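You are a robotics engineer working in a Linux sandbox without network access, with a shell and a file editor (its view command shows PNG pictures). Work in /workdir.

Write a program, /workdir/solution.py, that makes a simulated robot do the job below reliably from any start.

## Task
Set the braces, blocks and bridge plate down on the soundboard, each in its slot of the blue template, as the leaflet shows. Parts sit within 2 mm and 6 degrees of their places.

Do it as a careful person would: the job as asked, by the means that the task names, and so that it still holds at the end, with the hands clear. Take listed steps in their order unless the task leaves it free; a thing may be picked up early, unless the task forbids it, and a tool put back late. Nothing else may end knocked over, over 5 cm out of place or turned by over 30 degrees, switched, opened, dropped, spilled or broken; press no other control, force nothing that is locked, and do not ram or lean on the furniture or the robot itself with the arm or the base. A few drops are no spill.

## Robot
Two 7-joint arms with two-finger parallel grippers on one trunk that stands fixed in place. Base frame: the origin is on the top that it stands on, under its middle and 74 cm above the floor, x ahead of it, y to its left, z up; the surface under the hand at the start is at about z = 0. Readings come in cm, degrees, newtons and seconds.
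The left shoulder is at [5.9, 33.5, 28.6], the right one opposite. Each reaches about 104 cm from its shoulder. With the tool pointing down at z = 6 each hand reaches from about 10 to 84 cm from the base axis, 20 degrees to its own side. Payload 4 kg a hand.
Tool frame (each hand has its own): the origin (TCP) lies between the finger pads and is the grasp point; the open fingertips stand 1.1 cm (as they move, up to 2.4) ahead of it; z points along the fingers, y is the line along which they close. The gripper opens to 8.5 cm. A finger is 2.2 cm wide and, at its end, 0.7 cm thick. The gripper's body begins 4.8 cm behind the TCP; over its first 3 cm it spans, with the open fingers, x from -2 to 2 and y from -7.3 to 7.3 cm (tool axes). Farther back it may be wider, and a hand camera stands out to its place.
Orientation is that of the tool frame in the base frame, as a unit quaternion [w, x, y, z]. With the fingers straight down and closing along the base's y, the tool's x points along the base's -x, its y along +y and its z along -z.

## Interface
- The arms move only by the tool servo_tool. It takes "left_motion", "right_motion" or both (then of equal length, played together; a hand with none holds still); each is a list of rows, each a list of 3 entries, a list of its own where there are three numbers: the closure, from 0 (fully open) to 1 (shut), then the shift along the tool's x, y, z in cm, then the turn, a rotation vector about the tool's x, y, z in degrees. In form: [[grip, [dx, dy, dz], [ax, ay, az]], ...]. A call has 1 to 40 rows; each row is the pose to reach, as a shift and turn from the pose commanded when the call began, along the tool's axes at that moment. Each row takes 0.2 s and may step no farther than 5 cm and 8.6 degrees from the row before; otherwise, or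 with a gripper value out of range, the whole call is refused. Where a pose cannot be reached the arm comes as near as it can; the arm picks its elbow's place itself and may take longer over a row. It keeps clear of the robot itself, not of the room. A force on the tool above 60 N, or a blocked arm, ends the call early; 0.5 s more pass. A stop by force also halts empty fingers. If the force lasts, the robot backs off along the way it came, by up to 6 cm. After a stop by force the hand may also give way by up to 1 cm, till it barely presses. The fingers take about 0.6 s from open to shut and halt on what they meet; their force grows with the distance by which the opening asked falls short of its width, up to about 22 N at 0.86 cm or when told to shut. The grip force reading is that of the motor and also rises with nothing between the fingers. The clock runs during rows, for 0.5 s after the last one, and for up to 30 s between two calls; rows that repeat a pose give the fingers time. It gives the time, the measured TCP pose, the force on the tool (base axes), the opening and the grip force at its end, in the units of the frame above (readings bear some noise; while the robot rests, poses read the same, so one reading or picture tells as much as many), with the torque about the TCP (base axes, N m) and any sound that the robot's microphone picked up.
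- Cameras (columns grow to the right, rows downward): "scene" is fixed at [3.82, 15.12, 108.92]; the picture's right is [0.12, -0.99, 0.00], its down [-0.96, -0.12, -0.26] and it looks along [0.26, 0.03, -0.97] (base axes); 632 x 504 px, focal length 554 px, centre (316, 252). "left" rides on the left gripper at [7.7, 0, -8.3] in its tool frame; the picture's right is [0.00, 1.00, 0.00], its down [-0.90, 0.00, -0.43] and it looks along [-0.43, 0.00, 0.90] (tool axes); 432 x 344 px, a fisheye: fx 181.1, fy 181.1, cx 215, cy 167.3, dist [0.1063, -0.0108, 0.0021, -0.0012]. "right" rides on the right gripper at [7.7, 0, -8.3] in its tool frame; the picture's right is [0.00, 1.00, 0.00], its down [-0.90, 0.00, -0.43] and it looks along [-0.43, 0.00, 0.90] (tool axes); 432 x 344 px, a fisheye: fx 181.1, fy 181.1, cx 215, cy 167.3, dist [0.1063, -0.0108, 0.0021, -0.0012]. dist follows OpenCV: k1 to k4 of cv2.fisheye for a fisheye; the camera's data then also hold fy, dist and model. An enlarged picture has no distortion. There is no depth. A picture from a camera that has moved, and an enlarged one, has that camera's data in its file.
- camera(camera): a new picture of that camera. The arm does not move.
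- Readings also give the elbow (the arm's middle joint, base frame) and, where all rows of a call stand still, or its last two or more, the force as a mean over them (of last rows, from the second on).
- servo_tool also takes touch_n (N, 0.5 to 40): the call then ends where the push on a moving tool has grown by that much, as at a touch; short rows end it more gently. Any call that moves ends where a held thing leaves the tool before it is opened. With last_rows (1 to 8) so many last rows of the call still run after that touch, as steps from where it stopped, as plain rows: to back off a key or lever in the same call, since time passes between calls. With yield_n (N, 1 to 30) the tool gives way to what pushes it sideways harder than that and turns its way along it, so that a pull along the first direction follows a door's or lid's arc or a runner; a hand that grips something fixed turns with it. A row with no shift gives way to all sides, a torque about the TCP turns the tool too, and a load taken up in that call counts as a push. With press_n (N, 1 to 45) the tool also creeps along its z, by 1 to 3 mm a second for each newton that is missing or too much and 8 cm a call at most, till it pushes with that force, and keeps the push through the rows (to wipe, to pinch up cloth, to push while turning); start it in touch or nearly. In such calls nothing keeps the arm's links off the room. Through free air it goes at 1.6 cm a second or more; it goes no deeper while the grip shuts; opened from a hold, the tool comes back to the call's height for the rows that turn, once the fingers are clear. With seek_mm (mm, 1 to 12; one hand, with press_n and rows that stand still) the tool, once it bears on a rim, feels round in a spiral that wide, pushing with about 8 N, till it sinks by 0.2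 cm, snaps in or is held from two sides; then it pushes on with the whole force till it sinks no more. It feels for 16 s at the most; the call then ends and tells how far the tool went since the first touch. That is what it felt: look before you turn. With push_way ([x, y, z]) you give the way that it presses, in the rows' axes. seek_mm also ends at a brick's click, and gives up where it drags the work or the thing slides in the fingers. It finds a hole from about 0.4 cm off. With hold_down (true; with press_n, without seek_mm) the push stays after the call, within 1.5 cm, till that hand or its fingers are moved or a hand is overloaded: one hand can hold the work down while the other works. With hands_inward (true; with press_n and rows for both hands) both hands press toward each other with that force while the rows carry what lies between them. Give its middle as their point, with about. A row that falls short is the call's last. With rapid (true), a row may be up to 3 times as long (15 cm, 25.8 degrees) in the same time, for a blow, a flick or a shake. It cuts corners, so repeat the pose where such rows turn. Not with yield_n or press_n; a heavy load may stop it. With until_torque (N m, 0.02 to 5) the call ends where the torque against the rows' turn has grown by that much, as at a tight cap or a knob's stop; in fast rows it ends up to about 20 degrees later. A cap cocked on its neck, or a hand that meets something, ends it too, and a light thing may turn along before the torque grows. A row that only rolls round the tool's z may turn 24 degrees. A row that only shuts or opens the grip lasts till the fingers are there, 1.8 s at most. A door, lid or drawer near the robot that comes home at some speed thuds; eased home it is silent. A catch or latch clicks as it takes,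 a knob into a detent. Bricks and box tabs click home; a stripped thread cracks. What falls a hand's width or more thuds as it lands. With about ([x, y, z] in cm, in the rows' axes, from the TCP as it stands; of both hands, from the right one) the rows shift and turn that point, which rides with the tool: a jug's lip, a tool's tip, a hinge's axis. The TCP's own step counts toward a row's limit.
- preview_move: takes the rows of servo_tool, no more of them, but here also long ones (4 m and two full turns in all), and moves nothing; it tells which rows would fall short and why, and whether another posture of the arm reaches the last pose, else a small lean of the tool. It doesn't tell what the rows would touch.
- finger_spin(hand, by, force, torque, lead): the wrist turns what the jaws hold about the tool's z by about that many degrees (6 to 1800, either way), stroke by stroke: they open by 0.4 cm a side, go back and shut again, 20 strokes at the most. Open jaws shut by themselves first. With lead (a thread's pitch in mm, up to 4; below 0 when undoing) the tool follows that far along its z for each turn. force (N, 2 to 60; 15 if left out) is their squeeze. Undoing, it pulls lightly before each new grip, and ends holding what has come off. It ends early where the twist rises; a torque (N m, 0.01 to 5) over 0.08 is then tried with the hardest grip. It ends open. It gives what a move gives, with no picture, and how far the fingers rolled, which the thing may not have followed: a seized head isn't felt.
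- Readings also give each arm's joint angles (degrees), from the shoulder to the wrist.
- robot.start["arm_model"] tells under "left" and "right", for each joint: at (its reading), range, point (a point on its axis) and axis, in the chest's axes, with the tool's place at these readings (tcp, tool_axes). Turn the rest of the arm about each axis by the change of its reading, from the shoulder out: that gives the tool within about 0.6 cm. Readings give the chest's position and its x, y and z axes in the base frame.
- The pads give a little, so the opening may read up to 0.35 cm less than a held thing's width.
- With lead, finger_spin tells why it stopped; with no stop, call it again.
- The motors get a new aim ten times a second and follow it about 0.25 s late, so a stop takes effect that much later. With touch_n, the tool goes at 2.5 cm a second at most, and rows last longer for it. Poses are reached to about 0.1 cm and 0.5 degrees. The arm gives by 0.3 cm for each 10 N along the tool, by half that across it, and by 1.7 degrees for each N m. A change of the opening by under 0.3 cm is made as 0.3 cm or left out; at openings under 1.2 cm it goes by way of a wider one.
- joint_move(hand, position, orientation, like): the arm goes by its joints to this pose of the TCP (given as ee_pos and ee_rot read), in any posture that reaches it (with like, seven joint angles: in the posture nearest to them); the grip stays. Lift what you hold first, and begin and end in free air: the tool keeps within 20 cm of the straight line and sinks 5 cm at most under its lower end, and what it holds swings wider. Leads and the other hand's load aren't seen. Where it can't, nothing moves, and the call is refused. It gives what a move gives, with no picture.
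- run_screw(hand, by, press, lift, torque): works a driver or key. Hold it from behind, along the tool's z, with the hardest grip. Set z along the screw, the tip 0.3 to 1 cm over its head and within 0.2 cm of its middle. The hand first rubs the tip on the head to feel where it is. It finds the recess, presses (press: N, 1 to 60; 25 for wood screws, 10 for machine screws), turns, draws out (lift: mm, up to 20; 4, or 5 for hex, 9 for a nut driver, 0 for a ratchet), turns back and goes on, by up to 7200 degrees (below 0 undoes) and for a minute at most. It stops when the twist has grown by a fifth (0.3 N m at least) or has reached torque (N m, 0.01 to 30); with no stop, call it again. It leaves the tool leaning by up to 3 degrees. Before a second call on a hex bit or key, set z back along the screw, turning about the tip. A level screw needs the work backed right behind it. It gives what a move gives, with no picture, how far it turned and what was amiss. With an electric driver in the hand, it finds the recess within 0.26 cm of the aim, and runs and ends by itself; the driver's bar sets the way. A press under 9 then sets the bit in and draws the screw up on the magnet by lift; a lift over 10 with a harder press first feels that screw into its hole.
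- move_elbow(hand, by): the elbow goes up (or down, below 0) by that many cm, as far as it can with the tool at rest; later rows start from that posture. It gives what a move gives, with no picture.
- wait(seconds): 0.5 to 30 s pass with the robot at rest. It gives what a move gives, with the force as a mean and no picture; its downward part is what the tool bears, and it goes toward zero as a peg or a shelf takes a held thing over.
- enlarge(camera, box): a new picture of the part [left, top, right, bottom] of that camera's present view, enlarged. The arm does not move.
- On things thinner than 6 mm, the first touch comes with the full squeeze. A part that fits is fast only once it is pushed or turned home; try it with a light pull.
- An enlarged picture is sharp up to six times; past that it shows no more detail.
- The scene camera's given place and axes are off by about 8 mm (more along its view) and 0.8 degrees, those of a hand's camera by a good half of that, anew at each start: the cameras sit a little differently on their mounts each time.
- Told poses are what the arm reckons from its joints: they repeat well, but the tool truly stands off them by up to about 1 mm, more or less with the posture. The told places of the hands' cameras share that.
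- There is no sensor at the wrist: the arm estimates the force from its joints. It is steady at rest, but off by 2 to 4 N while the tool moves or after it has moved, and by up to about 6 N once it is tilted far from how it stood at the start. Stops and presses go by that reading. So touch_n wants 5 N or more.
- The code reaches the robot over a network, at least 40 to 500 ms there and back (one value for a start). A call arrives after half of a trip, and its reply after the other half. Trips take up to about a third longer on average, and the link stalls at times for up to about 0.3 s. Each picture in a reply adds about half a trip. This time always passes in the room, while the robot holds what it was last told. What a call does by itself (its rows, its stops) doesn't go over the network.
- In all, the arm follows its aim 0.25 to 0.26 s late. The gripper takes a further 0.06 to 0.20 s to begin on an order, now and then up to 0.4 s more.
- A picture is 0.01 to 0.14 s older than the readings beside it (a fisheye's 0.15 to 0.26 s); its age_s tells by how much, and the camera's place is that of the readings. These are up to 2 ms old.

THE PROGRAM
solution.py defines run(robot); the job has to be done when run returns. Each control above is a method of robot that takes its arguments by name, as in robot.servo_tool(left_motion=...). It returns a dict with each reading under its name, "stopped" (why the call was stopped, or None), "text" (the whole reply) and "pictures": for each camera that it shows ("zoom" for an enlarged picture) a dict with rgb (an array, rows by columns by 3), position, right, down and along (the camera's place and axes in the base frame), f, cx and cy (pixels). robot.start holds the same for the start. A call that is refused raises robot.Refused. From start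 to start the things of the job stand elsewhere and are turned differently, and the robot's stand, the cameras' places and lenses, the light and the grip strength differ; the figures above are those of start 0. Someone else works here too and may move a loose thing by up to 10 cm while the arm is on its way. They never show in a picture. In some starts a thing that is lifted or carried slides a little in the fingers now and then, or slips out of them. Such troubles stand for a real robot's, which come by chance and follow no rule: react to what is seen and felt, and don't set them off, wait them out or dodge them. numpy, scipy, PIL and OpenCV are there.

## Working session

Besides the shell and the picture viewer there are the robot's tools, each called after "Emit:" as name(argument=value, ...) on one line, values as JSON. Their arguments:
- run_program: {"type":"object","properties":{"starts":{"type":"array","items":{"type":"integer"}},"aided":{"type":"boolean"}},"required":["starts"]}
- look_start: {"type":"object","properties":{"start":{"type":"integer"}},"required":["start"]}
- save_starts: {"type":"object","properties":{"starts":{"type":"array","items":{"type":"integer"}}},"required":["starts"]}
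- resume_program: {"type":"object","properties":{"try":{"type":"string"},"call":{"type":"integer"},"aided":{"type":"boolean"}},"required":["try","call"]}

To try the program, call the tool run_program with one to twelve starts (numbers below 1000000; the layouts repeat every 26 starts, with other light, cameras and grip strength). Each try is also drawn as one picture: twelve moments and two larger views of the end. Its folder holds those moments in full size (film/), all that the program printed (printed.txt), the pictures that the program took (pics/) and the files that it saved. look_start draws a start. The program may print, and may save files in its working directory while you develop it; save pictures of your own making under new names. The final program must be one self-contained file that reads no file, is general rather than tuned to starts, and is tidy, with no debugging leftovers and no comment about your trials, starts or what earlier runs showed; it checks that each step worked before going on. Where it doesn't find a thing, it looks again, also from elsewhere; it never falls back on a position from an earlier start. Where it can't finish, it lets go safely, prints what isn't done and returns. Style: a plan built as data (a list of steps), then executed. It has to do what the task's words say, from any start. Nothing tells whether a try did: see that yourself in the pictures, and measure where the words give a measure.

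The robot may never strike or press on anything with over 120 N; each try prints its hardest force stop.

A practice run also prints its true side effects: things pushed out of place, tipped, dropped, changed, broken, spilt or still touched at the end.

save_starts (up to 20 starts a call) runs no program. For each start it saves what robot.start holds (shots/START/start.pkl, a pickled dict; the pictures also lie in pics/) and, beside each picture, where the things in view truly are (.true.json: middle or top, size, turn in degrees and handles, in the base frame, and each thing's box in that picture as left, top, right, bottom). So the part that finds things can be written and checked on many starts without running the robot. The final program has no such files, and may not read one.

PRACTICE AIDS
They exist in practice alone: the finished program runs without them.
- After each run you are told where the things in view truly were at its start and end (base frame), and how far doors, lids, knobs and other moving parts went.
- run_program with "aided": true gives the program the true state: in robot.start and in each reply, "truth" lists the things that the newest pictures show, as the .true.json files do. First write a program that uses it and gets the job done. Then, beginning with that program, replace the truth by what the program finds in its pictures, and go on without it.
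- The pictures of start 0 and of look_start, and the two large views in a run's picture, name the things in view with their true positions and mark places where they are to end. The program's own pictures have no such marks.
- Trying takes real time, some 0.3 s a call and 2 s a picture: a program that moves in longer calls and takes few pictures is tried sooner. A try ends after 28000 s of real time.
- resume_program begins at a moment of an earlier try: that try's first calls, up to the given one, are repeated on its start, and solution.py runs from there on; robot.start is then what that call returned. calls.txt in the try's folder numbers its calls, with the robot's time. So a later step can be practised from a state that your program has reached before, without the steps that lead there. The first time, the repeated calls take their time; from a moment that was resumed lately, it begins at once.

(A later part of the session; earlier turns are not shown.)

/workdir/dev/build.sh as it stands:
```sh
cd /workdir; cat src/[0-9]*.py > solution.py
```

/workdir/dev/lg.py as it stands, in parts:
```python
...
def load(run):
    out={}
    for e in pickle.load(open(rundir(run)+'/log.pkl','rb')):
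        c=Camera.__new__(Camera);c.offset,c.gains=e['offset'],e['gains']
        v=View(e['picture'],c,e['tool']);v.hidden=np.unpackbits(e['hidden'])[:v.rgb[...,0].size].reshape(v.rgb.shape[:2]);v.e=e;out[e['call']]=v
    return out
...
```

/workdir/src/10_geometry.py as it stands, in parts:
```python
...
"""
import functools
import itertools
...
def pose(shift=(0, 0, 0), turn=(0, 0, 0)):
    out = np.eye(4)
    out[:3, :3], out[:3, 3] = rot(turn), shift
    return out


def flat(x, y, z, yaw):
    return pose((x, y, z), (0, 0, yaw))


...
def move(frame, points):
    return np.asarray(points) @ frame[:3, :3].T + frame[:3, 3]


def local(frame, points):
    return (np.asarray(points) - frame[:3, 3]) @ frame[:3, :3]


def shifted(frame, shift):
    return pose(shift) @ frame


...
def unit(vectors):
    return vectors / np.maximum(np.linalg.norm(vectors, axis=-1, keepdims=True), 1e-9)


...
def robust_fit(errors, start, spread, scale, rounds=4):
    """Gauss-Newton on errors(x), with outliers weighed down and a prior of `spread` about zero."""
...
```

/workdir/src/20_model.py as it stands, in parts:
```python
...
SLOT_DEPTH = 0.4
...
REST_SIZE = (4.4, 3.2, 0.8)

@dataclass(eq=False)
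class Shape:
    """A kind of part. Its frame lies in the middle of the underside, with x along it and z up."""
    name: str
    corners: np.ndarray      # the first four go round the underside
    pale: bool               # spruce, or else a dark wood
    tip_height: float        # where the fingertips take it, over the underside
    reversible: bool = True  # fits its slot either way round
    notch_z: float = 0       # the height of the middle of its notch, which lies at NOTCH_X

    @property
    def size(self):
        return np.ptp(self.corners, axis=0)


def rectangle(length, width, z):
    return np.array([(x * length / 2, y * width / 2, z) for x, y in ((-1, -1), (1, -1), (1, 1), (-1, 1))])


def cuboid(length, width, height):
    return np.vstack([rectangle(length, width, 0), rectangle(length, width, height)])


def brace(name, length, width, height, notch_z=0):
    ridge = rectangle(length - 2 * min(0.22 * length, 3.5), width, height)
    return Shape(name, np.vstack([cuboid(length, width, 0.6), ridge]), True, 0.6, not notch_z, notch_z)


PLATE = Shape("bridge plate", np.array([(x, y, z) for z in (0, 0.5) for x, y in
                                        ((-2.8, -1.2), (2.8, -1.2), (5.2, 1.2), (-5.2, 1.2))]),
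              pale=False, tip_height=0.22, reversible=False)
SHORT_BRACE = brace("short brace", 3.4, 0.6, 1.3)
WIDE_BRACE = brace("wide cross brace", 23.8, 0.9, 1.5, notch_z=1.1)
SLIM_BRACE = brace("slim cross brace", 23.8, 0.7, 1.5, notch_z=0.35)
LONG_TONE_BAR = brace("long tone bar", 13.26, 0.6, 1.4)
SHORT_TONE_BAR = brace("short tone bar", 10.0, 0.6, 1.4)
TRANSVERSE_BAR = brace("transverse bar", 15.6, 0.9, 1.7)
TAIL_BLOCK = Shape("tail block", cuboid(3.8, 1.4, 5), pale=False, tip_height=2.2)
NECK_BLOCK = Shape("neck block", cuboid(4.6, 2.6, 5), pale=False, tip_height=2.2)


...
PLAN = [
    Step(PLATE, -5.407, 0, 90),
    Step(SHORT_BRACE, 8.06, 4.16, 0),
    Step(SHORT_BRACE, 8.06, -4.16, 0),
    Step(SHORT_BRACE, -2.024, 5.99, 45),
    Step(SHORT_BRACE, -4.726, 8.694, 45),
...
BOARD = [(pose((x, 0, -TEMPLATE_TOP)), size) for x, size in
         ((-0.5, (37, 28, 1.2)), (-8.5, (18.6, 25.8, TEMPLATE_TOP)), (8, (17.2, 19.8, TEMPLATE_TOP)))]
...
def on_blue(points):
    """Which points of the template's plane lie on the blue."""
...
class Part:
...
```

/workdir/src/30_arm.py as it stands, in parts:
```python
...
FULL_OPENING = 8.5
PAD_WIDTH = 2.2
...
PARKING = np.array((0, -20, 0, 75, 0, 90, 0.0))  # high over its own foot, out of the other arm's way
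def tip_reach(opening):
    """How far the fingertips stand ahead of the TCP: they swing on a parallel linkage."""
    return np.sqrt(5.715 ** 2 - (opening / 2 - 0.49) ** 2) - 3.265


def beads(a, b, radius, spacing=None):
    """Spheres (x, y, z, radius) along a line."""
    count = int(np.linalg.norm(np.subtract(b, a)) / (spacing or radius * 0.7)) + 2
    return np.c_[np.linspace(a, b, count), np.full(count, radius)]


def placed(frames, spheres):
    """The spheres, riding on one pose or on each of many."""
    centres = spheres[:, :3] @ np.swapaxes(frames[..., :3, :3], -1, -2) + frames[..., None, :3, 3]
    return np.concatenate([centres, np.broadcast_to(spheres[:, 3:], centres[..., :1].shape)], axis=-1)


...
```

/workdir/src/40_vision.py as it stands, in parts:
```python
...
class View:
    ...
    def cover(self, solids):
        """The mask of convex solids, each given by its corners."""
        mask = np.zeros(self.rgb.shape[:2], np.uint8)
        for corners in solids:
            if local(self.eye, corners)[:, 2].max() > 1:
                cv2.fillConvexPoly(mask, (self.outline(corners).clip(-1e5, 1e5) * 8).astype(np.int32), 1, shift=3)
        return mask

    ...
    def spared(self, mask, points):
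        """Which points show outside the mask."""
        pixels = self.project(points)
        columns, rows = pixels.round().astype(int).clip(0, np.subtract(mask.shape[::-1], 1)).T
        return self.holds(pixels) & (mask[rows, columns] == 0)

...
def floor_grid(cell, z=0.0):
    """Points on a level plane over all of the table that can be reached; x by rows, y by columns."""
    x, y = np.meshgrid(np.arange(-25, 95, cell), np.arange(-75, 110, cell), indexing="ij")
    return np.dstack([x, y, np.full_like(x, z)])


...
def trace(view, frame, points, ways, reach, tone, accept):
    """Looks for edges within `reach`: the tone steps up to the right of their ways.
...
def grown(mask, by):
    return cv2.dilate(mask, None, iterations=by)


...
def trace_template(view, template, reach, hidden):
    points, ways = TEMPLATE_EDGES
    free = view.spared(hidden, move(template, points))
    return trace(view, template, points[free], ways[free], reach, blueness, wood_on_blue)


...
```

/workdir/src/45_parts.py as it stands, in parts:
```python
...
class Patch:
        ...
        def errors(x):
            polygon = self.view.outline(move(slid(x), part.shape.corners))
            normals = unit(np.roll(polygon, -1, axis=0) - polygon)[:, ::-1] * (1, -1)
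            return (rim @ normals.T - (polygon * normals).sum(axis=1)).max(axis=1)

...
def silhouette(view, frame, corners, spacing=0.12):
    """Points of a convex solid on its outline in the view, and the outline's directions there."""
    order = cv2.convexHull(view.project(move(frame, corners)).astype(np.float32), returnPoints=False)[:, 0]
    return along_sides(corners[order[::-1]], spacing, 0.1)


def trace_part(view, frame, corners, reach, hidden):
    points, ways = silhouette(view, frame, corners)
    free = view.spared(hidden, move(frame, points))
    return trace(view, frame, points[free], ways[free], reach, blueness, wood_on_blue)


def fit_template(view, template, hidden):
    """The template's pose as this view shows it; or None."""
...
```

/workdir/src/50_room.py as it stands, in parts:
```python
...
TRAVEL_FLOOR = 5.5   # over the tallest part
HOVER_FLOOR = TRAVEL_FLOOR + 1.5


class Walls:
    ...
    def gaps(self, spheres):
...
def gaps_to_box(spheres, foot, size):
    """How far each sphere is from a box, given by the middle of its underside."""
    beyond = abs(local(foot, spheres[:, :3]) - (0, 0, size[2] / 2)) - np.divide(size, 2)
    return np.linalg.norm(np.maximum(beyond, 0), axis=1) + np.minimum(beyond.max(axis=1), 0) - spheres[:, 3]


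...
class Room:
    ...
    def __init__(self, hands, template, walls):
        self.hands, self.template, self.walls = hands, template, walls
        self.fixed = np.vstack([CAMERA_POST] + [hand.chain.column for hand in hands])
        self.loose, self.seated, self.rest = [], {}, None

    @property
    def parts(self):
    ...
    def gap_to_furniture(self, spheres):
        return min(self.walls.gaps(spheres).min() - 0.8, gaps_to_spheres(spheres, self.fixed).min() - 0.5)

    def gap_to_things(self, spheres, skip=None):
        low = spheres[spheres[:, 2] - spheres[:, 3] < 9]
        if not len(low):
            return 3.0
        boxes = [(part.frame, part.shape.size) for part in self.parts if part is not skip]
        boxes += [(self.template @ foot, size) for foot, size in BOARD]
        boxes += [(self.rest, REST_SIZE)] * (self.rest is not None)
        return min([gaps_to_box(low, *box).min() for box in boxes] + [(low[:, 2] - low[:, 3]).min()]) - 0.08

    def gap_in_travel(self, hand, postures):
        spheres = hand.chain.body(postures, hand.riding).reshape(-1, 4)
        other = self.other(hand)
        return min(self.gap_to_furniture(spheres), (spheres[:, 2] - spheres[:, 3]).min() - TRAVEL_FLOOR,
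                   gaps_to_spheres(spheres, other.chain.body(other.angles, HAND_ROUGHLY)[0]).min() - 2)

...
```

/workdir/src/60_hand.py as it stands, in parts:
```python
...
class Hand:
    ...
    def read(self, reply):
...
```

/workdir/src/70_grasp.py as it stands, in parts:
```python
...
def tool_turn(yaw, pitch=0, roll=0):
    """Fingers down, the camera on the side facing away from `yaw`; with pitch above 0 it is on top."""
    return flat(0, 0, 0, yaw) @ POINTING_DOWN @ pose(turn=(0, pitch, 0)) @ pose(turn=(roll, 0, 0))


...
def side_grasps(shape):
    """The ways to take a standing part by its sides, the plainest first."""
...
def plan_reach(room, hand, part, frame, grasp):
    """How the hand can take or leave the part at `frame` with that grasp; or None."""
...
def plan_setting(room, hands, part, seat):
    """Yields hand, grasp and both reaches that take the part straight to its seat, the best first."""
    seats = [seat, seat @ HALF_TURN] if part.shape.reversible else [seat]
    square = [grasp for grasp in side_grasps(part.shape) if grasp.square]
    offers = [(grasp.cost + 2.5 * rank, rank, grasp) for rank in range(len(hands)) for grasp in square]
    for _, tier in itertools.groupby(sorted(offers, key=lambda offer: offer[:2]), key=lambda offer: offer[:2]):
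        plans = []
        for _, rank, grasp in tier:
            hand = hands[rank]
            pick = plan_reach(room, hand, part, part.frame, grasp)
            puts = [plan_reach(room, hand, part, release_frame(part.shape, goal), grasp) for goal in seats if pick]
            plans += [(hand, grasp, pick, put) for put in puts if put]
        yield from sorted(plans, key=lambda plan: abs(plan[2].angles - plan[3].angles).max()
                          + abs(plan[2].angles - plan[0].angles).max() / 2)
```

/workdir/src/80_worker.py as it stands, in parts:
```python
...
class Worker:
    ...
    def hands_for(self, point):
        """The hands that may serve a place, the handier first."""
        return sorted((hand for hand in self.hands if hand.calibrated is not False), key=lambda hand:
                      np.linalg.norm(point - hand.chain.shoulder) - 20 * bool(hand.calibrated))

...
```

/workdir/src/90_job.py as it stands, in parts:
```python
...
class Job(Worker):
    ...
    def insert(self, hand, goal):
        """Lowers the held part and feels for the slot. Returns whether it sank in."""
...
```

View /tmp/a.png

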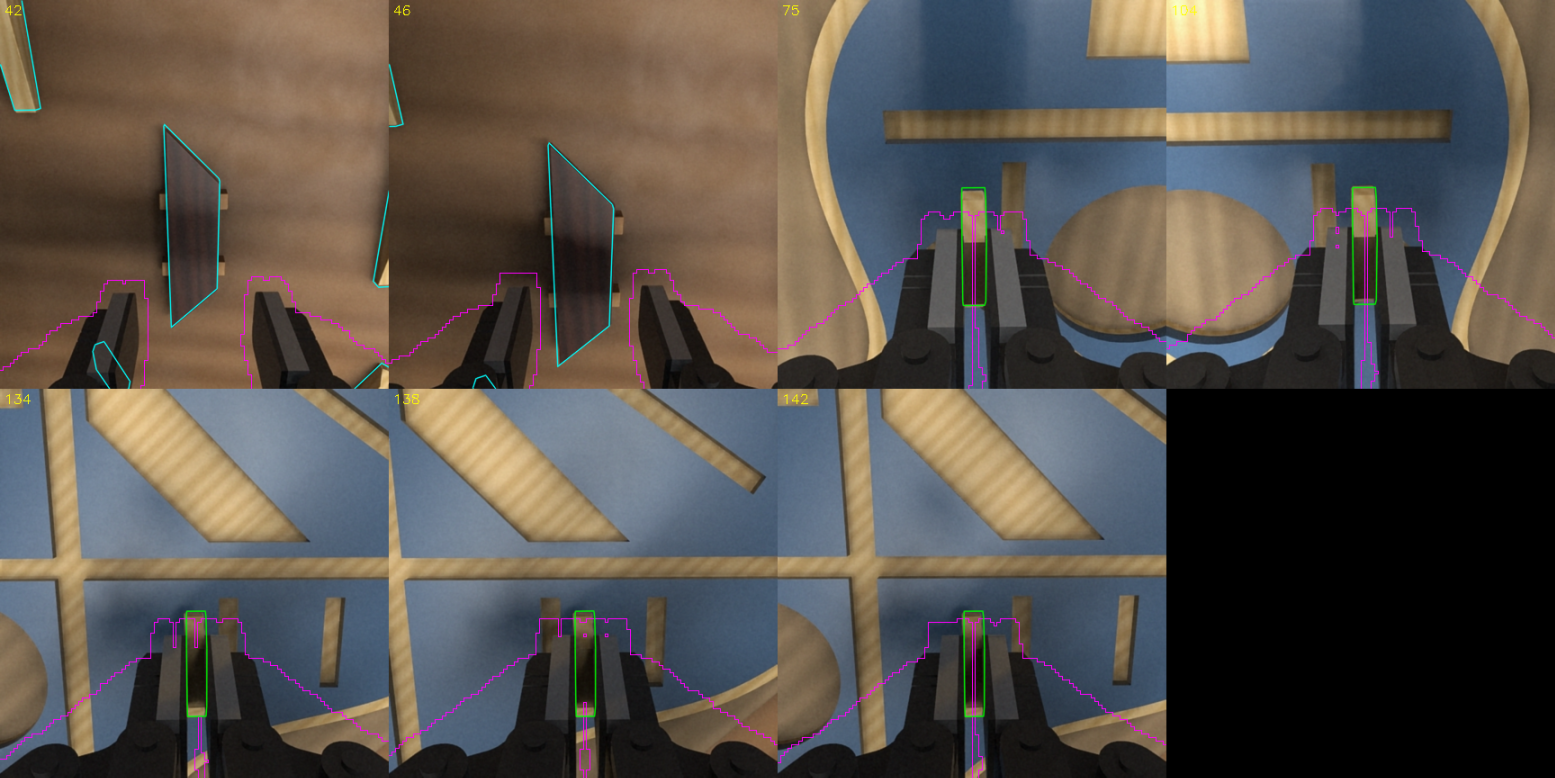

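```bash
cd /workdir; cat > solution.py <<'E'
import numpy as np
def run(robot):
    def go(g,dz,n=1,**k):
        r=robot.servo_tool(left_motion=[[g,[0,0,dz*(i+1)/n],[0,0,0]] for i in range(n)],**k)
        print(g,dz,r['left_ee_pos'],r['left_gripper_width'],r['left_grasp_force'],r['left_force'],r['stopped'],r['clock']);return r
    print(robot.start.keys())
    print(robot.start['left_ee_pos'])
    o=1-3.8/8.5
    go(1,0);robot.enlarge(camera='left',box=[155,110,275,230])
    go(1,-0.5,2);robot.enlarge(camera='left',box=[155,110,275,230])
    go(1,0.5,2);go(o,0)
    go(o,0.15)
    go(1,0);robot.enlarge(camera='left',box=[155,110,275,230])
    go(1,-0.5,2);robot.enlarge(camera='left',box=[155,110,275,230])
    go(1,0.5,2);go(o,0)
    go(o,2,8,touch_n=5)
E
```

```text
(no output)
```

Emit:
resume_program(try="runs/011_start0", call=52, aided=true)

```text
start 0: the program ran to its end; ended at 124 s after 14 calls; force stops 0; side effects: none; picture: runs/012_start0/film.png
truly, at the start (base frame, cm): wide cross brace middle [54.9, 50.4, 0.8], turned -176.0 degrees; slim cross brace middle [47.1, 33.1, 0.8], turned 6.0 degrees; transverse bar middle [41.2, 28.7, 0.9], turned 5.0 degrees; long tone bar middle [36.9, 24.3, 0.7], turned -6.0 degrees; short tone bar middle [7.1, 46.7, 0.7], turned -133.0 degrees; short brace middle [51.7, 9.5, 0.7], turned 95.0 degrees; short brace middle [21.8, 30.3, 0.7], turned -173.0 degrees; short brace middle [25.2, 34.7, 0.7], turned -39.0 degrees; short brace middle [28.7, 46.5, 0.7], turned 26.0 degrees; short brace middle [32.5, 20.7, 0.7], turned 29.0 degrees; short brace middle [27.9, 30.7, 0.7], turned -22.0 degrees; neck block middle [52.8, 41.1, 2.5], turned 39.0 degrees; tail block middle [22.5, 21.7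, 2.5], turned -53.0 degrees; bridge plate middle [37.7, 42.0, 1.1], turned -87.0 degrees; leaflet middle [64.6, 7.4, 13.3], turned -90.0 degrees; plate rest middle [37.7, 42.0, 0.4], turned -87.0 degrees
truly, at the end (base frame, cm): wide cross brace middle [54.9, 50.4, 0.8], turned -176.0 degrees; slim cross brace middle [47.1, 33.1, 0.8], turned 6.0 degrees; transverse bar middle [41.2, 28.7, 0.9], turned 5.0 degrees; long tone bar middle [36.9, 24.3, 0.7], turned -6.0 degrees; short tone bar middle [7.1, 46.7, 0.7], turned -133.0 degrees; short brace middle [51.7, 9.5, 0.7], turned 95.0 degrees; short brace middle [21.8, 30.3, 0.7], turned -173.0 degrees; short brace middle [25.2, 34.7, 0.7], turned -39.0 degrees; short brace middle [28.7, 46.5, 0.7], turned 26.0 degrees; short brace middle [32.5, 20.7, 0.7], turned 29.0 degrees; short brace middle [27.9, 30.7, 0.7], turned -22.0 degrees; neck block middle [52.8, 41.1, 2.5], turned 39.0 degrees; tail block middle [22.5, 21.7, 2.5], turned -53.0 degrees; bridge plate middle [37.6, 42.0, 1.1], turned -87.0 degrees; plate rest middle [37.7, 42.1, 0.4], turned -87.0 degrees; leaflet middle [64.6, 7.4, 13.3], turned -90.0 degrees
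dict_keys(['stopped', 'text', 'clock', 'left_ee_pos', 'left_ee_rot', 'left_force', 'left_wrist_torque', 'left_gripper_width', 'left_grasp_force', 'left_joint angles', 'left_elbow', 'right_ee_pos', 'right_ee_rot', 'right_force', 'right_wrist_torque', 'right_gripper_width', 'right_grasp_force', 'right_joint angles', 'right_elbow', "left joints allow a turn about the tool's z of", 'chest position', 'chest axes', 'truth', 'pictures', 'arm_model'])
[37.62, 42.06, 3.41]
1 0 [37.66, 42.09, 3.68] 0.0 12.2 [-0.8, 0.2, 6.6] None 113.8
1 -0.5 [37.54, 42.05, 3.92] 0.0 17.9 [-0.7, -0.2, 0.9] stopped in row 2 (left hand): the held thing left the tool; the commanded pose is now the measured one 114.9
1 0.5 [37.58, 42.06, 3.69] 0.0 12.3 [-1.2, -0.7, 8.0] None 116.0
0.5529411764705883 0 [37.59, 42.06, 3.69] 3.81 0.0 [-0.7, -1.0, 1.7] None 117.5
0.5529411764705883 0.15 [37.5, 42.05, 3.33] 3.81 0.0 [-0.7, -0.3, 2.6] None 118.3
1 0 [37.49, 42.04, 3.32] 2.41 21.4 [-0.9, -0.3, 2.6] None 119.5
1 -0.5 [37.58, 42.06, 3.82] 2.41 22.0 [-0.6, 0.1, 2.1] None 120.5
1 0.5 [37.55, 42.05, 3.33] 2.41 21.7 [-0.2, 0.5, 3.6] None 121.5
0.5529411764705883 0 [37.55, 42.05, 3.32] 3.81 0.0 [-0.4, 0.4, 3.1] None 122.5
0.5529411764705883 2 [37.59, 42.03, 2.32] 3.81 0.0 [-1.2, 0.2, 3.2] stopped in row 6 (left hand): the force on the tool changed by as much as was asked; the commanded pose now lies on the row's line, as far along as the tool got 124.2
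```

```bash
cd /workdir; cat > solution.py <<'E'
import numpy as np
def run(robot):
    def go(w,dz,n=1,**k):
        r=robot.servo_tool(left_motion=[[1-w/8.5,[0,0,dz*(i+1)/n],[0,0,0]] for i in range(n)],**k)
        print(w,round(dz,2),r['left_ee_pos'],r['left_gripper_width'],r['left_grasp_force'],r['left_force'],r['stopped'],r['clock']);return r
    r=robot.start
    for z in (3.41,3.46,3.52,3.58):
        for i in range(2): r=go(3.8,r['left_ee_pos'][2]-z)
        go(2.7,0);go(2.2,0);r=go(0,0)
        go(0,-0.5,2);go(0,0.5,2);r=go(3.8,0)
        print()
E
```

```text
(no output)
```

Emit:
resume_program(try="runs/011_start0", call=52, aided=true)

```text
start 0: the program ran to its end; ended at 152 s after 32 calls; force stops 0; side effects: none; picture: runs/013_start0/film.png
truly, at the start (base frame, cm): wide cross brace middle [54.9, 50.4, 0.8], turned -176.0 degrees; slim cross brace middle [47.1, 33.1, 0.8], turned 6.0 degrees; transverse bar middle [41.2, 28.7, 0.9], turned 5.0 degrees; long tone bar middle [36.9, 24.3, 0.7], turned -6.0 degrees; short tone bar middle [7.1, 46.7, 0.7], turned -133.0 degrees; short brace middle [51.7, 9.5, 0.7], turned 95.0 degrees; short brace middle [21.8, 30.3, 0.7], turned -173.0 degrees; short brace middle [25.2, 34.7, 0.7], turned -39.0 degrees; short brace middle [28.7, 46.5, 0.7], turned 26.0 degrees; short brace middle [32.5, 20.7, 0.7], turned 29.0 degrees; short brace middle [27.9, 30.7, 0.7], turned -22.0 degrees; neck block middle [52.8, 41.1, 2.5], turned 39.0 degrees; tail block middle [22.5, 21.7, 2.5], turned -53.0 degrees; bridge plate middle [37.7, 42.0, 1.1], turned -87.0 degrees; leaflet middle [64.6, 7.4, 13.3], turned -90.0 degrees; plate rest middle [37.7, 42.0, 0.4], turned -87.0 degrees
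truly, at the end (base frame, cm): wide cross brace middle [54.9, 50.4, 0.8], turned -176.0 degrees; slim cross brace middle [47.1, 33.1, 0.8], turned 6.0 degrees; transverse bar middle [41.2, 28.7, 0.9], turned 5.0 degrees; long tone bar middle [36.9, 24.3, 0.7], turned -6.0 degrees; short tone bar middle [7.1, 46.7, 0.7], turned -133.0 degrees; short brace middle [51.7, 9.5, 0.7], turned 95.0 degrees; short brace middle [21.8, 30.3, 0.7], turned -173.0 degrees; short brace middle [25.2, 34.7, 0.7], turned -39.0 degrees; short brace middle [28.7, 46.5, 0.7], turned 26.0 degrees; short brace middle [32.5, 20.7, 0.7], turned 29.0 degrees; short brace middle [27.9, 30.7, 0.7], turned -22.0 degrees; neck block middle [52.8, 41.1, 2.5], turned 39.0 degrees; tail block middle [22.5, 21.7, 2.5], turned -53.0 degrees; bridge plate middle [37.6, 42.1, 1.1], turned -87.0 degrees; plate rest middle [37.7, 42.1, 0.4], turned -87.0 degrees; leaflet middle [64.6, 7.4, 13.3], turned -90.0 degrees
3.8 0.0 [37.62, 42.06, 3.41] 3.84 0.1 [-1.1, 0.0, 2.3] None 109.0
3.8 0.0 [37.62, 42.06, 3.41] 3.84 0.1 [-1.1, 0.1, 2.2] None 109.8
2.7 0 [37.56, 42.04, 3.47] 2.77 0.0 [-0.9, -0.6, 1.7] None 110.8
2.2 0 [37.56, 42.04, 3.47] 2.41 2.7 [-1.0, -0.6, 2.0] None 111.7
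0 0 [37.56, 42.04, 3.47] 2.41 21.0 [-1.0, -0.6, 2.0] None 112.7
0 -0.5 [37.59, 42.04, 3.96] 2.41 20.6 [-1.4, -1.1, 0.6] None 113.6
0 0.5 [37.59, 42.03, 3.49] 2.41 20.6 [-1.1, -1.3, 2.3] None 114.6
3.8 0 [37.59, 42.03, 3.48] 3.81 0.0 [-1.1, -1.4, 2.4] None 115.9

3.8 0.02 [37.59, 42.03, 3.48] 3.81 0.2 [-1.1, -1.3, 2.4] None 116.7
3.8 0.02 [37.59, 42.03, 3.48] 3.81 0.0 [-1.1, -1.3, 2.4] None 117.4
2.7 0 [37.59, 42.04, 3.39] 2.72 0.0 [-1.1, -1.3, 2.3] None 118.4
2.2 0 [37.59, 42.04, 3.39] 2.41 3.5 [-1.2, -1.3, 2.5] None 123.9
0 0 [37.59, 42.04, 3.39] 2.41 20.6 [-1.1, -1.2, 2.5] None 125.1
0 -0.5 [37.61, 42.09, 3.93] 2.41 20.5 [-0.5, -1.3, 1.2] None 126.0
0 0.5 [37.6, 42.08, 3.4] 2.41 20.2 [-0.3, -1.1, 2.2] None 127.0
3.8 0 [37.6, 42.07, 3.4] 3.81 0.0 [-0.4, -1.0, 2.3] None 128.2

3.8 -0.12 [37.58, 42.07, 3.53] 3.81 0.2 [-0.7, -1.3, 1.6] None 128.9
3.8 0.01 [37.56, 42.07, 3.53] 3.81 0.0 [-0.6, -1.3, 1.6] None 129.7
2.7 0 [37.56, 42.07, 3.52] 2.72 0.1 [-0.6, -1.4, 1.7] None 130.8
2.2 0 [37.6, 42.06, 3.66] 2.24 0.6 [-0.8, -1.5, 4.3] None 136.4
0 0 [37.63, 42.04, 3.7] 0.0 12.4 [-0.7, -1.5, 6.3] None 140.1
0 -0.5 [37.61, 42.04, 4.03] 0.0 17.5 [-1.0, -1.0, 2.2] stopped in row 2 (left hand): the held thing left the tool; the commanded pose is now the measured one 141.1
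0 0.5 [37.62, 42.04, 3.71] 0.0 12.2 [-1.4, -0.8, 7.2] None 142.0
3.8 0 [37.6, 42.04, 3.71] 3.81 0.0 [-0.8, -0.8, 2.5] None 143.4

3.8 0.13 [37.53, 42.04, 3.41] 3.81 0.0 [-0.6, -0.4, 2.3] None 144.1
3.8 -0.17 [37.62, 42.04, 3.63] 3.81 0.2 [-0.9, -0.3, 1.5] None 144.9
2.7 0 [37.63, 42.04, 3.63] 2.69 0.0 [-0.9, -0.3, 1.6] None 145.8
2.2 0 [37.64, 42.07, 3.65] 2.21 0.0 [-1.1, -0.2, 4.0] None 146.8
0 0 [37.65, 42.01, 3.7] 0.0 12.1 [-0.7, 0.1, 3.9] None 148.6
0 -0.5 [37.62, 42.01, 4.07] 0.0 17.5 [-1.4, -0.7, 0.8] stopped in row 2 (left hand): the held thing left the tool; the commanded pose is now the measured one 149.4
0 0.5 [37.58, 42.03, 3.7] 0.0 12.3 [-1.6, -1.0, 6.0] None 150.4
3.8 0 [37.57, 42.01, 3.59] 3.81 0.1 [-1.0, -0.8, 2.6] None 151.6
```

```bash
cd /workdir; python3 - <<'E'
s=open('src/20_model.py').read()
s=s.replace("tip_height=0.22","tip_height=0.12")
open('src/20_model.py','w').write(s)

s=open('src/45_parts.py').read()
a=s.index('def trace_part')
s=s[:a]+'''def fit_template(view, template, solids):
    """The template's pose as this view shows it; or None."""
    x, hidden = np.zeros(4), grown(view.hidden | view.cover(solids), 5)
    for reach in (0.4, 0.25):
        edges = trace_template(view, template @ flat(*x), reach, hidden)
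        if len(edges.points) < 40:
            return None
        x = robust_fit(lambda x: edges.errors(template @ flat(*x), view.eye), x, (0.3, 0.3, 0.05, 0.4), 0.03)
    return template @ flat(*x)


def fit_held(view, frame, shape):
    """The pose of a part that the fingers hold by its sides, as it shows against the blue; or None."""
    def slipped(x):
        return frame @ pose(x[:3], (0, x[3], x[4]))

    x = np.zeros(5)
    for reach in (0.6, 0.35, 0.2):
        edges = trace(view, slipped(x), *silhouette(view, slipped(x), shape.corners), reach, blueness, wood_on_blue)
        if len(edges.points) < 4:
            return None
        x = robust_fit(lambda x: edges.errors(slipped(x), view.eye), x, (0.5, 0.05, 0.02, 0.5, 0.5), reach / 7)
    return slipped(x) if np.median(abs(edges.errors(slipped(x), view.eye))) < 0.04 else None


def shows_seated(view, template, step, others):
    """Whether a view from the side shows the part's upper outline where it belongs; None if it cannot tell."""
    seat, corners = template @ step.seat, step.shape.corners
    points, ways = silhouette(view, seat, np.vstack([local(step.seat, step.rim), corners[4:]]))
    eye, spots = local(template, view.eye[:3, 3]), move(step.seat, points)
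    behind = eye + (spots - eye) * (eye[2] / (eye[2] - spots[:, 2:]))
    beyond = behind + 0.45 * unit((behind - eye) * (1, 1, 0))
    chosen = ((points[:, 2] > SLOT_DEPTH + 0.05) & on_blue(behind) & on_blue(beyond)
              & view.spared(grown(view.hidden | view.cover(others), 6), move(seat, points)))
    edges = trace(view, seat, points[chosen], ways[chosen], 0.25, blueness, wood_on_blue)
    fitting = edges.points[abs(edges.errors(seat, view.eye)) < 0.11]
    halves = [((side * points[chosen, 0] > 0).sum(), (side * fitting[:, 0] > 0).sum()) for side in (1, -1)]
    if min(expected for expected, _ in halves) < 4:
        return None
    return all(count > 0.5 * expected for expected, count in halves)
'''
open('src/45_parts.py','w').write(s)

s=open('src/70_grasp.py').read()
a=s.index('@dataclass(eq=False)\nclass Grasp');b=s.index('@dataclass\nclass Reach')
s=s[:a]+'''@dataclass(eq=False)
class Grasp:
    tool: np.ndarray     # in the part's frame, as the fingers close
    width: float
    cost: float
    holding: np.ndarray  # the same once it is lifted: slanting pads tip the part till it lies flat on them
    exact: bool          # by the sides and without tipping it: good enough to go straight to the slot


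def finger_pose(turn, width, height, shift):
    """The tool's pose that has the fingertips at that height, closing along y at x = shift."""
    tip = tip_reach(width)
    tips = move(turn, [(x * PAD_WIDTH / 2, y * width / 2, tip) for x in (-1, 1) for y in (-1, 1)])
    bearing = move(turn, (np.clip(2 * turn[2, 0], -0.7, 0.7) * -1, 0, tip))
    return shifted(turn, (shift - bearing[0], -bearing[1], height - tips[:, 2].min()))


@functools.cache
def grasps_of(shape):
    """The ways to take a standing part, the plainest first."""
    length, width, _ = shape.size
    farthest = np.abs(shape.corners[-4:, 0]).min() - (0.4 if shape.pale else 1.2)
    shifts = [0] + [way * shift for shift in ((0.5,) if length < 5 else (1.5, 3, 5, 7.5)) if shift <= farthest
                    for way in (1, -1)]
    ways = [(0, width, shape.tip_height, shift, abs(shift) / 2) for shift in shifts]
    if length < FULL_OPENING - 2:
        ways.append((90, length, 0.15 if shape.pale else shape.tip_height, 0, 3))
    grasps = []
    for (across, span, height, shift, cost), yaw, pitch, roll in itertools.product(
            ways, (0, 180), (0, 12, -12, 22, -22, 32, 42, 52, 62), (0, 12, -12, 22, -22, 30, -30)):
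        if across and roll:
            continue
        tool, holding = (flat(0, 0, 0, across) @ finger_pose(tool_turn(yaw, pitch, slant), span, low, shift)
                         for slant, low in ((roll, height - span / 2 * np.sin(np.radians(abs(roll)))), (0, height)))
        cost += abs(pitch) / (10 if pitch > 0 else 6) + abs(roll) / 3
        grasps.append(Grasp(tool, span, cost, holding, not (across or roll)))
    return sorted(grasps, key=lambda grasp: grasp.cost)


'''+s[b:]
s=s.replace("square = [grasp for grasp in side_grasps(part.shape) if grasp.square]","exact = [grasp for grasp in grasps_of(part.shape) if grasp.exact]").replace("for grasp in square]","for grasp in exact]")
s+='''

def free_places(room, part):
    """Poses on bare table at which the part would stand well clear of all else, the nearest first."""
    spots = room.bare_spots()
    spots = spots[np.argsort(np.linalg.norm(spots - part.middle, axis=1))]
    footprint = np.vstack([beads(a, b, 2.4, 1.5) for a, b in ((part.shape.corners[k] * (1, 1, 0), part.shape.corners[k + 1] * (1, 1, 0)) for k in (0, 2))])
    for spot, yaw in itertools.product(spots, range(0, 360, 45)):
        frame = flat(*spot, yaw)
        spheres = placed(frame, footprint)
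        if room.is_bare(spheres) and room.gap_to_furniture(spheres) > 6 and room.gap_to_boxes(spheres, skip=part) > 0:
            yield frame


def plan_staging(room, hands, part, seat):
    """Yields hand, grasp and both reaches that take the part to a place from which it can go to its seat."""
    places = []
    for grasp, hand in itertools.product(grasps_of(part.shape), hands):
        pick = plan_reach(room, hand, part, part.frame, grasp)
        if pick is None:
            continue
        places = places or list(itertools.islice(free_places(room, part), 400))
        for frame in places:
            put = plan_reach(room, hand, part, frame, replace(grasp, tool=grasp.holding))
            moved = replace(part, frame=frame)
            if put and (seat is None or any(True for _ in plan_setting(room.without(part), hands, moved, seat))):
                yield hand, grasp, pick, put
                break
'''
open('src/70_grasp.py','w').write(s)

s=open('src/50_room.py').read()
a=s.index('    def gap_to_things');b=s.index('    def gap_in_travel')
s=s[:a]+'''    def gap_to_boxes(self, spheres, skip=None):
        boxes = [(part.frame, part.shape.size) for part in self.parts if part is not skip]
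        boxes += [(self.template @ foot, size) for foot, size in BOARD]
        boxes += [(self.rest, REST_SIZE)] * (self.rest is not None)
        return min(gaps_to_box(spheres, *box).min() for box in boxes)

    def gap_to_things(self, spheres, skip=None):
        """To the parts, the board and the table."""
        low = spheres[spheres[:, 2] - spheres[:, 3] < 9]
        return min(self.gap_to_boxes(low, skip), (low[:, 2] - low[:, 3]).min()) - 0.08 if len(low) else 3.0

    def without(self, part):
        room = copy.copy(self)
        room.loose = [other for other in self.loose if other is not part]
        return room

    def bare_spots(self):
        return TABLE_GRID[::3, ::3][self.bare[::3, ::3]]

    def is_bare(self, spheres):
        """Whether the table has been seen bare all round under the spheres."""
        rows, columns = (spheres[:, :2] - TABLE_GRID[0, 0, :2]).round().astype(int).T
        inner = cv2.erode(self.bare.astype(np.uint8), None, iterations=2, borderValue=0)
        return inner[rows.clip(0, len(inner) - 1), columns.clip(0, inner.shape[1] - 1)].all()

'''+s[b:]
s=s.replace("        self.loose, self.seated, self.rest = [], {}, None\n","        self.loose, self.seated, self.rest = [], {}, None\n        self.bare = np.zeros(TABLE_GRID.shape[:2], bool)\n")
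s=s.replace("HOVER_FLOOR = TRAVEL_FLOOR + 1.5\n","HOVER_FLOOR = TRAVEL_FLOOR + 1.5\nTABLE_GRID = floor_grid(1.0)\n")
open('src/50_room.py','w').write(s)
s=open('src/10_geometry.py').read()
s=s.replace("import functools","import copy\nimport functools")
open('src/10_geometry.py','w').write(s)
E
sh dev/build.sh
cat > dev/offline.py <<'E'
import pickle,sys,time,glob
sys.path.insert(0,'/workdir');sys.path.insert(0,'/workdir/dev')
exec(''.join(open(f).read() for f in sorted(glob.glob('/workdir/src/[0-9]*.py'))))
np.set_printoptions(precision=1,suppress=True,linewidth=220)
TR=pickle.load(open('/workdir/dev/truth.pkl','rb'))
SH={s.shape.name:s.shape for s in PLAN}
class R: pass
def part_of(t):
    sh=SH[t['name']];return Part(sh,flat(*t['centre'][:2],t['foot_top_z'][0],t['yaw']+(90 if sh in(TAIL_BLOCK,NECK_BLOCK,PLATE) and t['size'][0]<t['size'][1] else 0)),True)
def make(s):
    r=R();r.start=pickle.load(open(f'/workdir/shots/{s}/start.pkl','rb'))
    j=Job(r)
    for h in j.hands: h.angles=PARKING.copy();h.calibrated=True
    T=j.room.template
    c={2:(20.78,23.9),4:(35.7,29)}.get(s,(35.74,-1.23) if T[1,3]>-6 else (35.74,-11.23))
    j.room.template=flat(*c,1.85,-90)
    j.room.loose=[part_of(t) for t in TR[s] if t['name'] in SH]
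    j.room.rest=[shifted(p.frame,(0,0,-.8)) for p in j.room.loose if p.shape is PLATE][0]
    u=local(j.room.template,TABLE_GRID)
    j.room.bare=(u[...,0]<5)&(u[...,1]>-45)&(j.room.walls.gaps(np.c_[TABLE_GRID.reshape(-1,3),np.zeros(TABLE_GRID.size//3)]).reshape(u.shape[:2])>0)
    return j
def describe(g):
    z=g.tool[:3,2];return f'cost{g.cost:.1f} lean({np.degrees(np.arcsin(z[0])):.0f},{np.degrees(np.arcsin(z[1])):.0f}) x{g.tool[0,3]+2.4*z[0]:.1f} w{g.width:.1f}'
E
cat > dev/t_plan.py <<'E'
exec(open('/workdir/dev/offline.py').read())
for s in map(int,sys.argv[1:]):
    j=make(s);room=j.room;t0=time.time();out=[]
    for step in PLAN:
        seat=room.template@step.seat;t=time.time()
        parts=sorted([p for p in room.loose if p.shape is step.shape],key=lambda p:np.linalg.norm(p.middle-seat[:3,3]))
        if not parts: room.seated[step]=Part(step.shape,seat);continue
        plan=next(((p,pl) for p in parts for pl in plan_setting(room,j.hands_for(p.middle),p,seat)),None)
        if plan is None:
            plan=next(((p,pl) for p in parts for pl in plan_staging(room,j.hands_for(p.middle),p,seat)),None)
            if plan is None: out.append(f'NONE {step.shape.name} {parts[0].middle}');plan=(parts[0],None)
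            else: out.append(f'stage {step.shape.name} {plan[0].middle} {plan[1][0].name} {describe(plan[1][1])} to {plan[1][3].frame[:2,3]} {time.time()-t:.0f}s')
        elif plan[1][1].cost>3: out.append(f'{step.shape.name} {describe(plan[1][1])}')
        room.loose.remove(plan[0]);room.seated[step]=Part(step.shape,seat)
    print(s,'%.0fs'%(time.time()-t0),' | '.join(out),flush=True)
E
(OMP_NUM_THREADS=1 timeout 550 python3 dev/t_plan.py $(seq 0 2 25) > /tmp/p1.txt 2>&1 &  OMP_NUM_THREADS=1 timeout 550 python3 dev/t_plan.py $(seq 1 2 25) > /tmp/p2.txt 2>&1; wait); cat /tmp/p1.txt /tmp/p2.txt
```

```text
0 5s stage wide cross brace [54.9 50.4  0.8] left cost9.5 lean(20,-22) x0.6 w0.9 to [32. 36.] 2s | stage short tone bar [ 7.1 46.7  0.7] left cost12.5 lean(-47,22) x-0.4 w0.6 to [17. 42.] 2s
2 2s short brace cost3.2 lean(32,-0) x0.6 w0.6 | short brace cost4.2 lean(-42,0) x-0.5 w0.6 | stage short brace [10.9 72.8  0.6] left cost4.0 lean(0,-12) x0.0 w0.6 to [11. 69.] 1s
4 0s short tone bar cost4.0 lean(32,-0) x-0.9 w0.6
6 0s short brace cost4.2 lean(42,-0) x0.5 w0.6
8 4s stage short brace [15.7 41.1  0.7] right cost4.2 lean(-0,-12) x-0.0 w3.4 to [23. 42.] 1s | stage short brace [54.4 47.7  0.7] left cost3.0 lean(0,0) x0.0 w3.4 to [53. 45.] 1s | stage short tone bar [32.6 49.1  0.7] left cost4.8 lean(0,-12) x1.5 w0.6 to [32. 45.] 1s
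10 0s neck block cost3.2 lean(32,-0) x0.6 w2.6
12 1s slim cross brace cost6.7 lean(42,-0) x-4.5 w0.7
14 0s short brace cost4.5 lean(-42,0) x0.0 w0.6
16 0s 
18 1s short brace cost3.2 lean(32,-0) x0.6 w0.6 | slim cross brace cost5.0 lean(-12,0) x7.1 w0.7 | neck block cost3.5 lean(32,-0) x0.1 w2.6
20 2s stage short tone bar [22.8 40.5  0.7] left cost11.3 lean(29,-22) x-0.9 w0.6 to [26. 33.] 2s
22 1s stage tail block [17.  39.9  2.5] right cost6.0 lean(12,12) x0.4 w1.4 to [23. 33.] 1s
24 0s short brace cost4.2 lean(42,-0) x0.5 w0.6
1 3s stage slim cross brace [48.  38.9  0.8] left cost5.5 lean(0,-12) x-3.0 w0.7 to [35. 24.] 1s | stage neck block [ 6.7 24.5  2.5] right cost5.0 lean(0,12) x0.0 w4.6 to [11. 18.] 1s
3 0s short brace cost3.5 lean(-32,0) x-0.1 w0.6 | short tone bar cost4.0 lean(-32,0) x0.9 w0.6
5 0s short brace cost4.5 lean(42,-0) x-0.0 w0.6
7 1s stage short tone bar [31.9 40.   0.7] right cost6.0 lean(12,12) x-1.1 w0.6 to [26. 30.] 1s
9 2s stage short brace [10.2  1.7  0.7] left cost6.7 lean(-0,-22) x-0.0 w3.4 to [14.  6.] 1s
11 0s 
13 3s stage wide cross brace [17.2 40.1  0.8] right cost11.0 lean(-20,22) x2.4 w0.9 to [32. 27.] 3s
15 3s short brace cost4.5 lean(42,-0) x-0.0 w0.6 | short brace cost5.2 lean(52,-0) x0.4 w0.6 | short brace cost3.2 lean(-32,0) x-0.6 w0.6 | stage wide cross brace [42.1 49.1  0.8] right cost8.9 lean(41,12) x-1.0 w0.9 to [ 5. 18.] 3s
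17 0s short brace cost4.2 lean(-42,0) x-0.5 w0.6 | neck block cost4.2 lean(-42,0) x-0.5 w2.6
19 3s NONE short brace [40.1  8.6  0.7] | tail block cost4.2 lean(42,-0) x0.5 w1.4
21 2s short brace cost4.2 lean(42,-0) x0.5 w0.6 | stage long tone bar [34.8 51.2  0.7] left cost7.3 lean(0,22) x0.0 w0.6 to [32. 39.] 1s
23 3s stage long tone bar [31.5 50.8  0.7] right cost10.0 lean(11,22) x-2.6 w0.6 to [29. 39.] 2s | tail block cost4.2 lean(42,-0) x0.5 w1.4 | stage neck block [12.3 48.8  2.5] left cost8.2 lean(0,52) x0.0 w4.6 to [20. 42.] 1s
25 0s 
```

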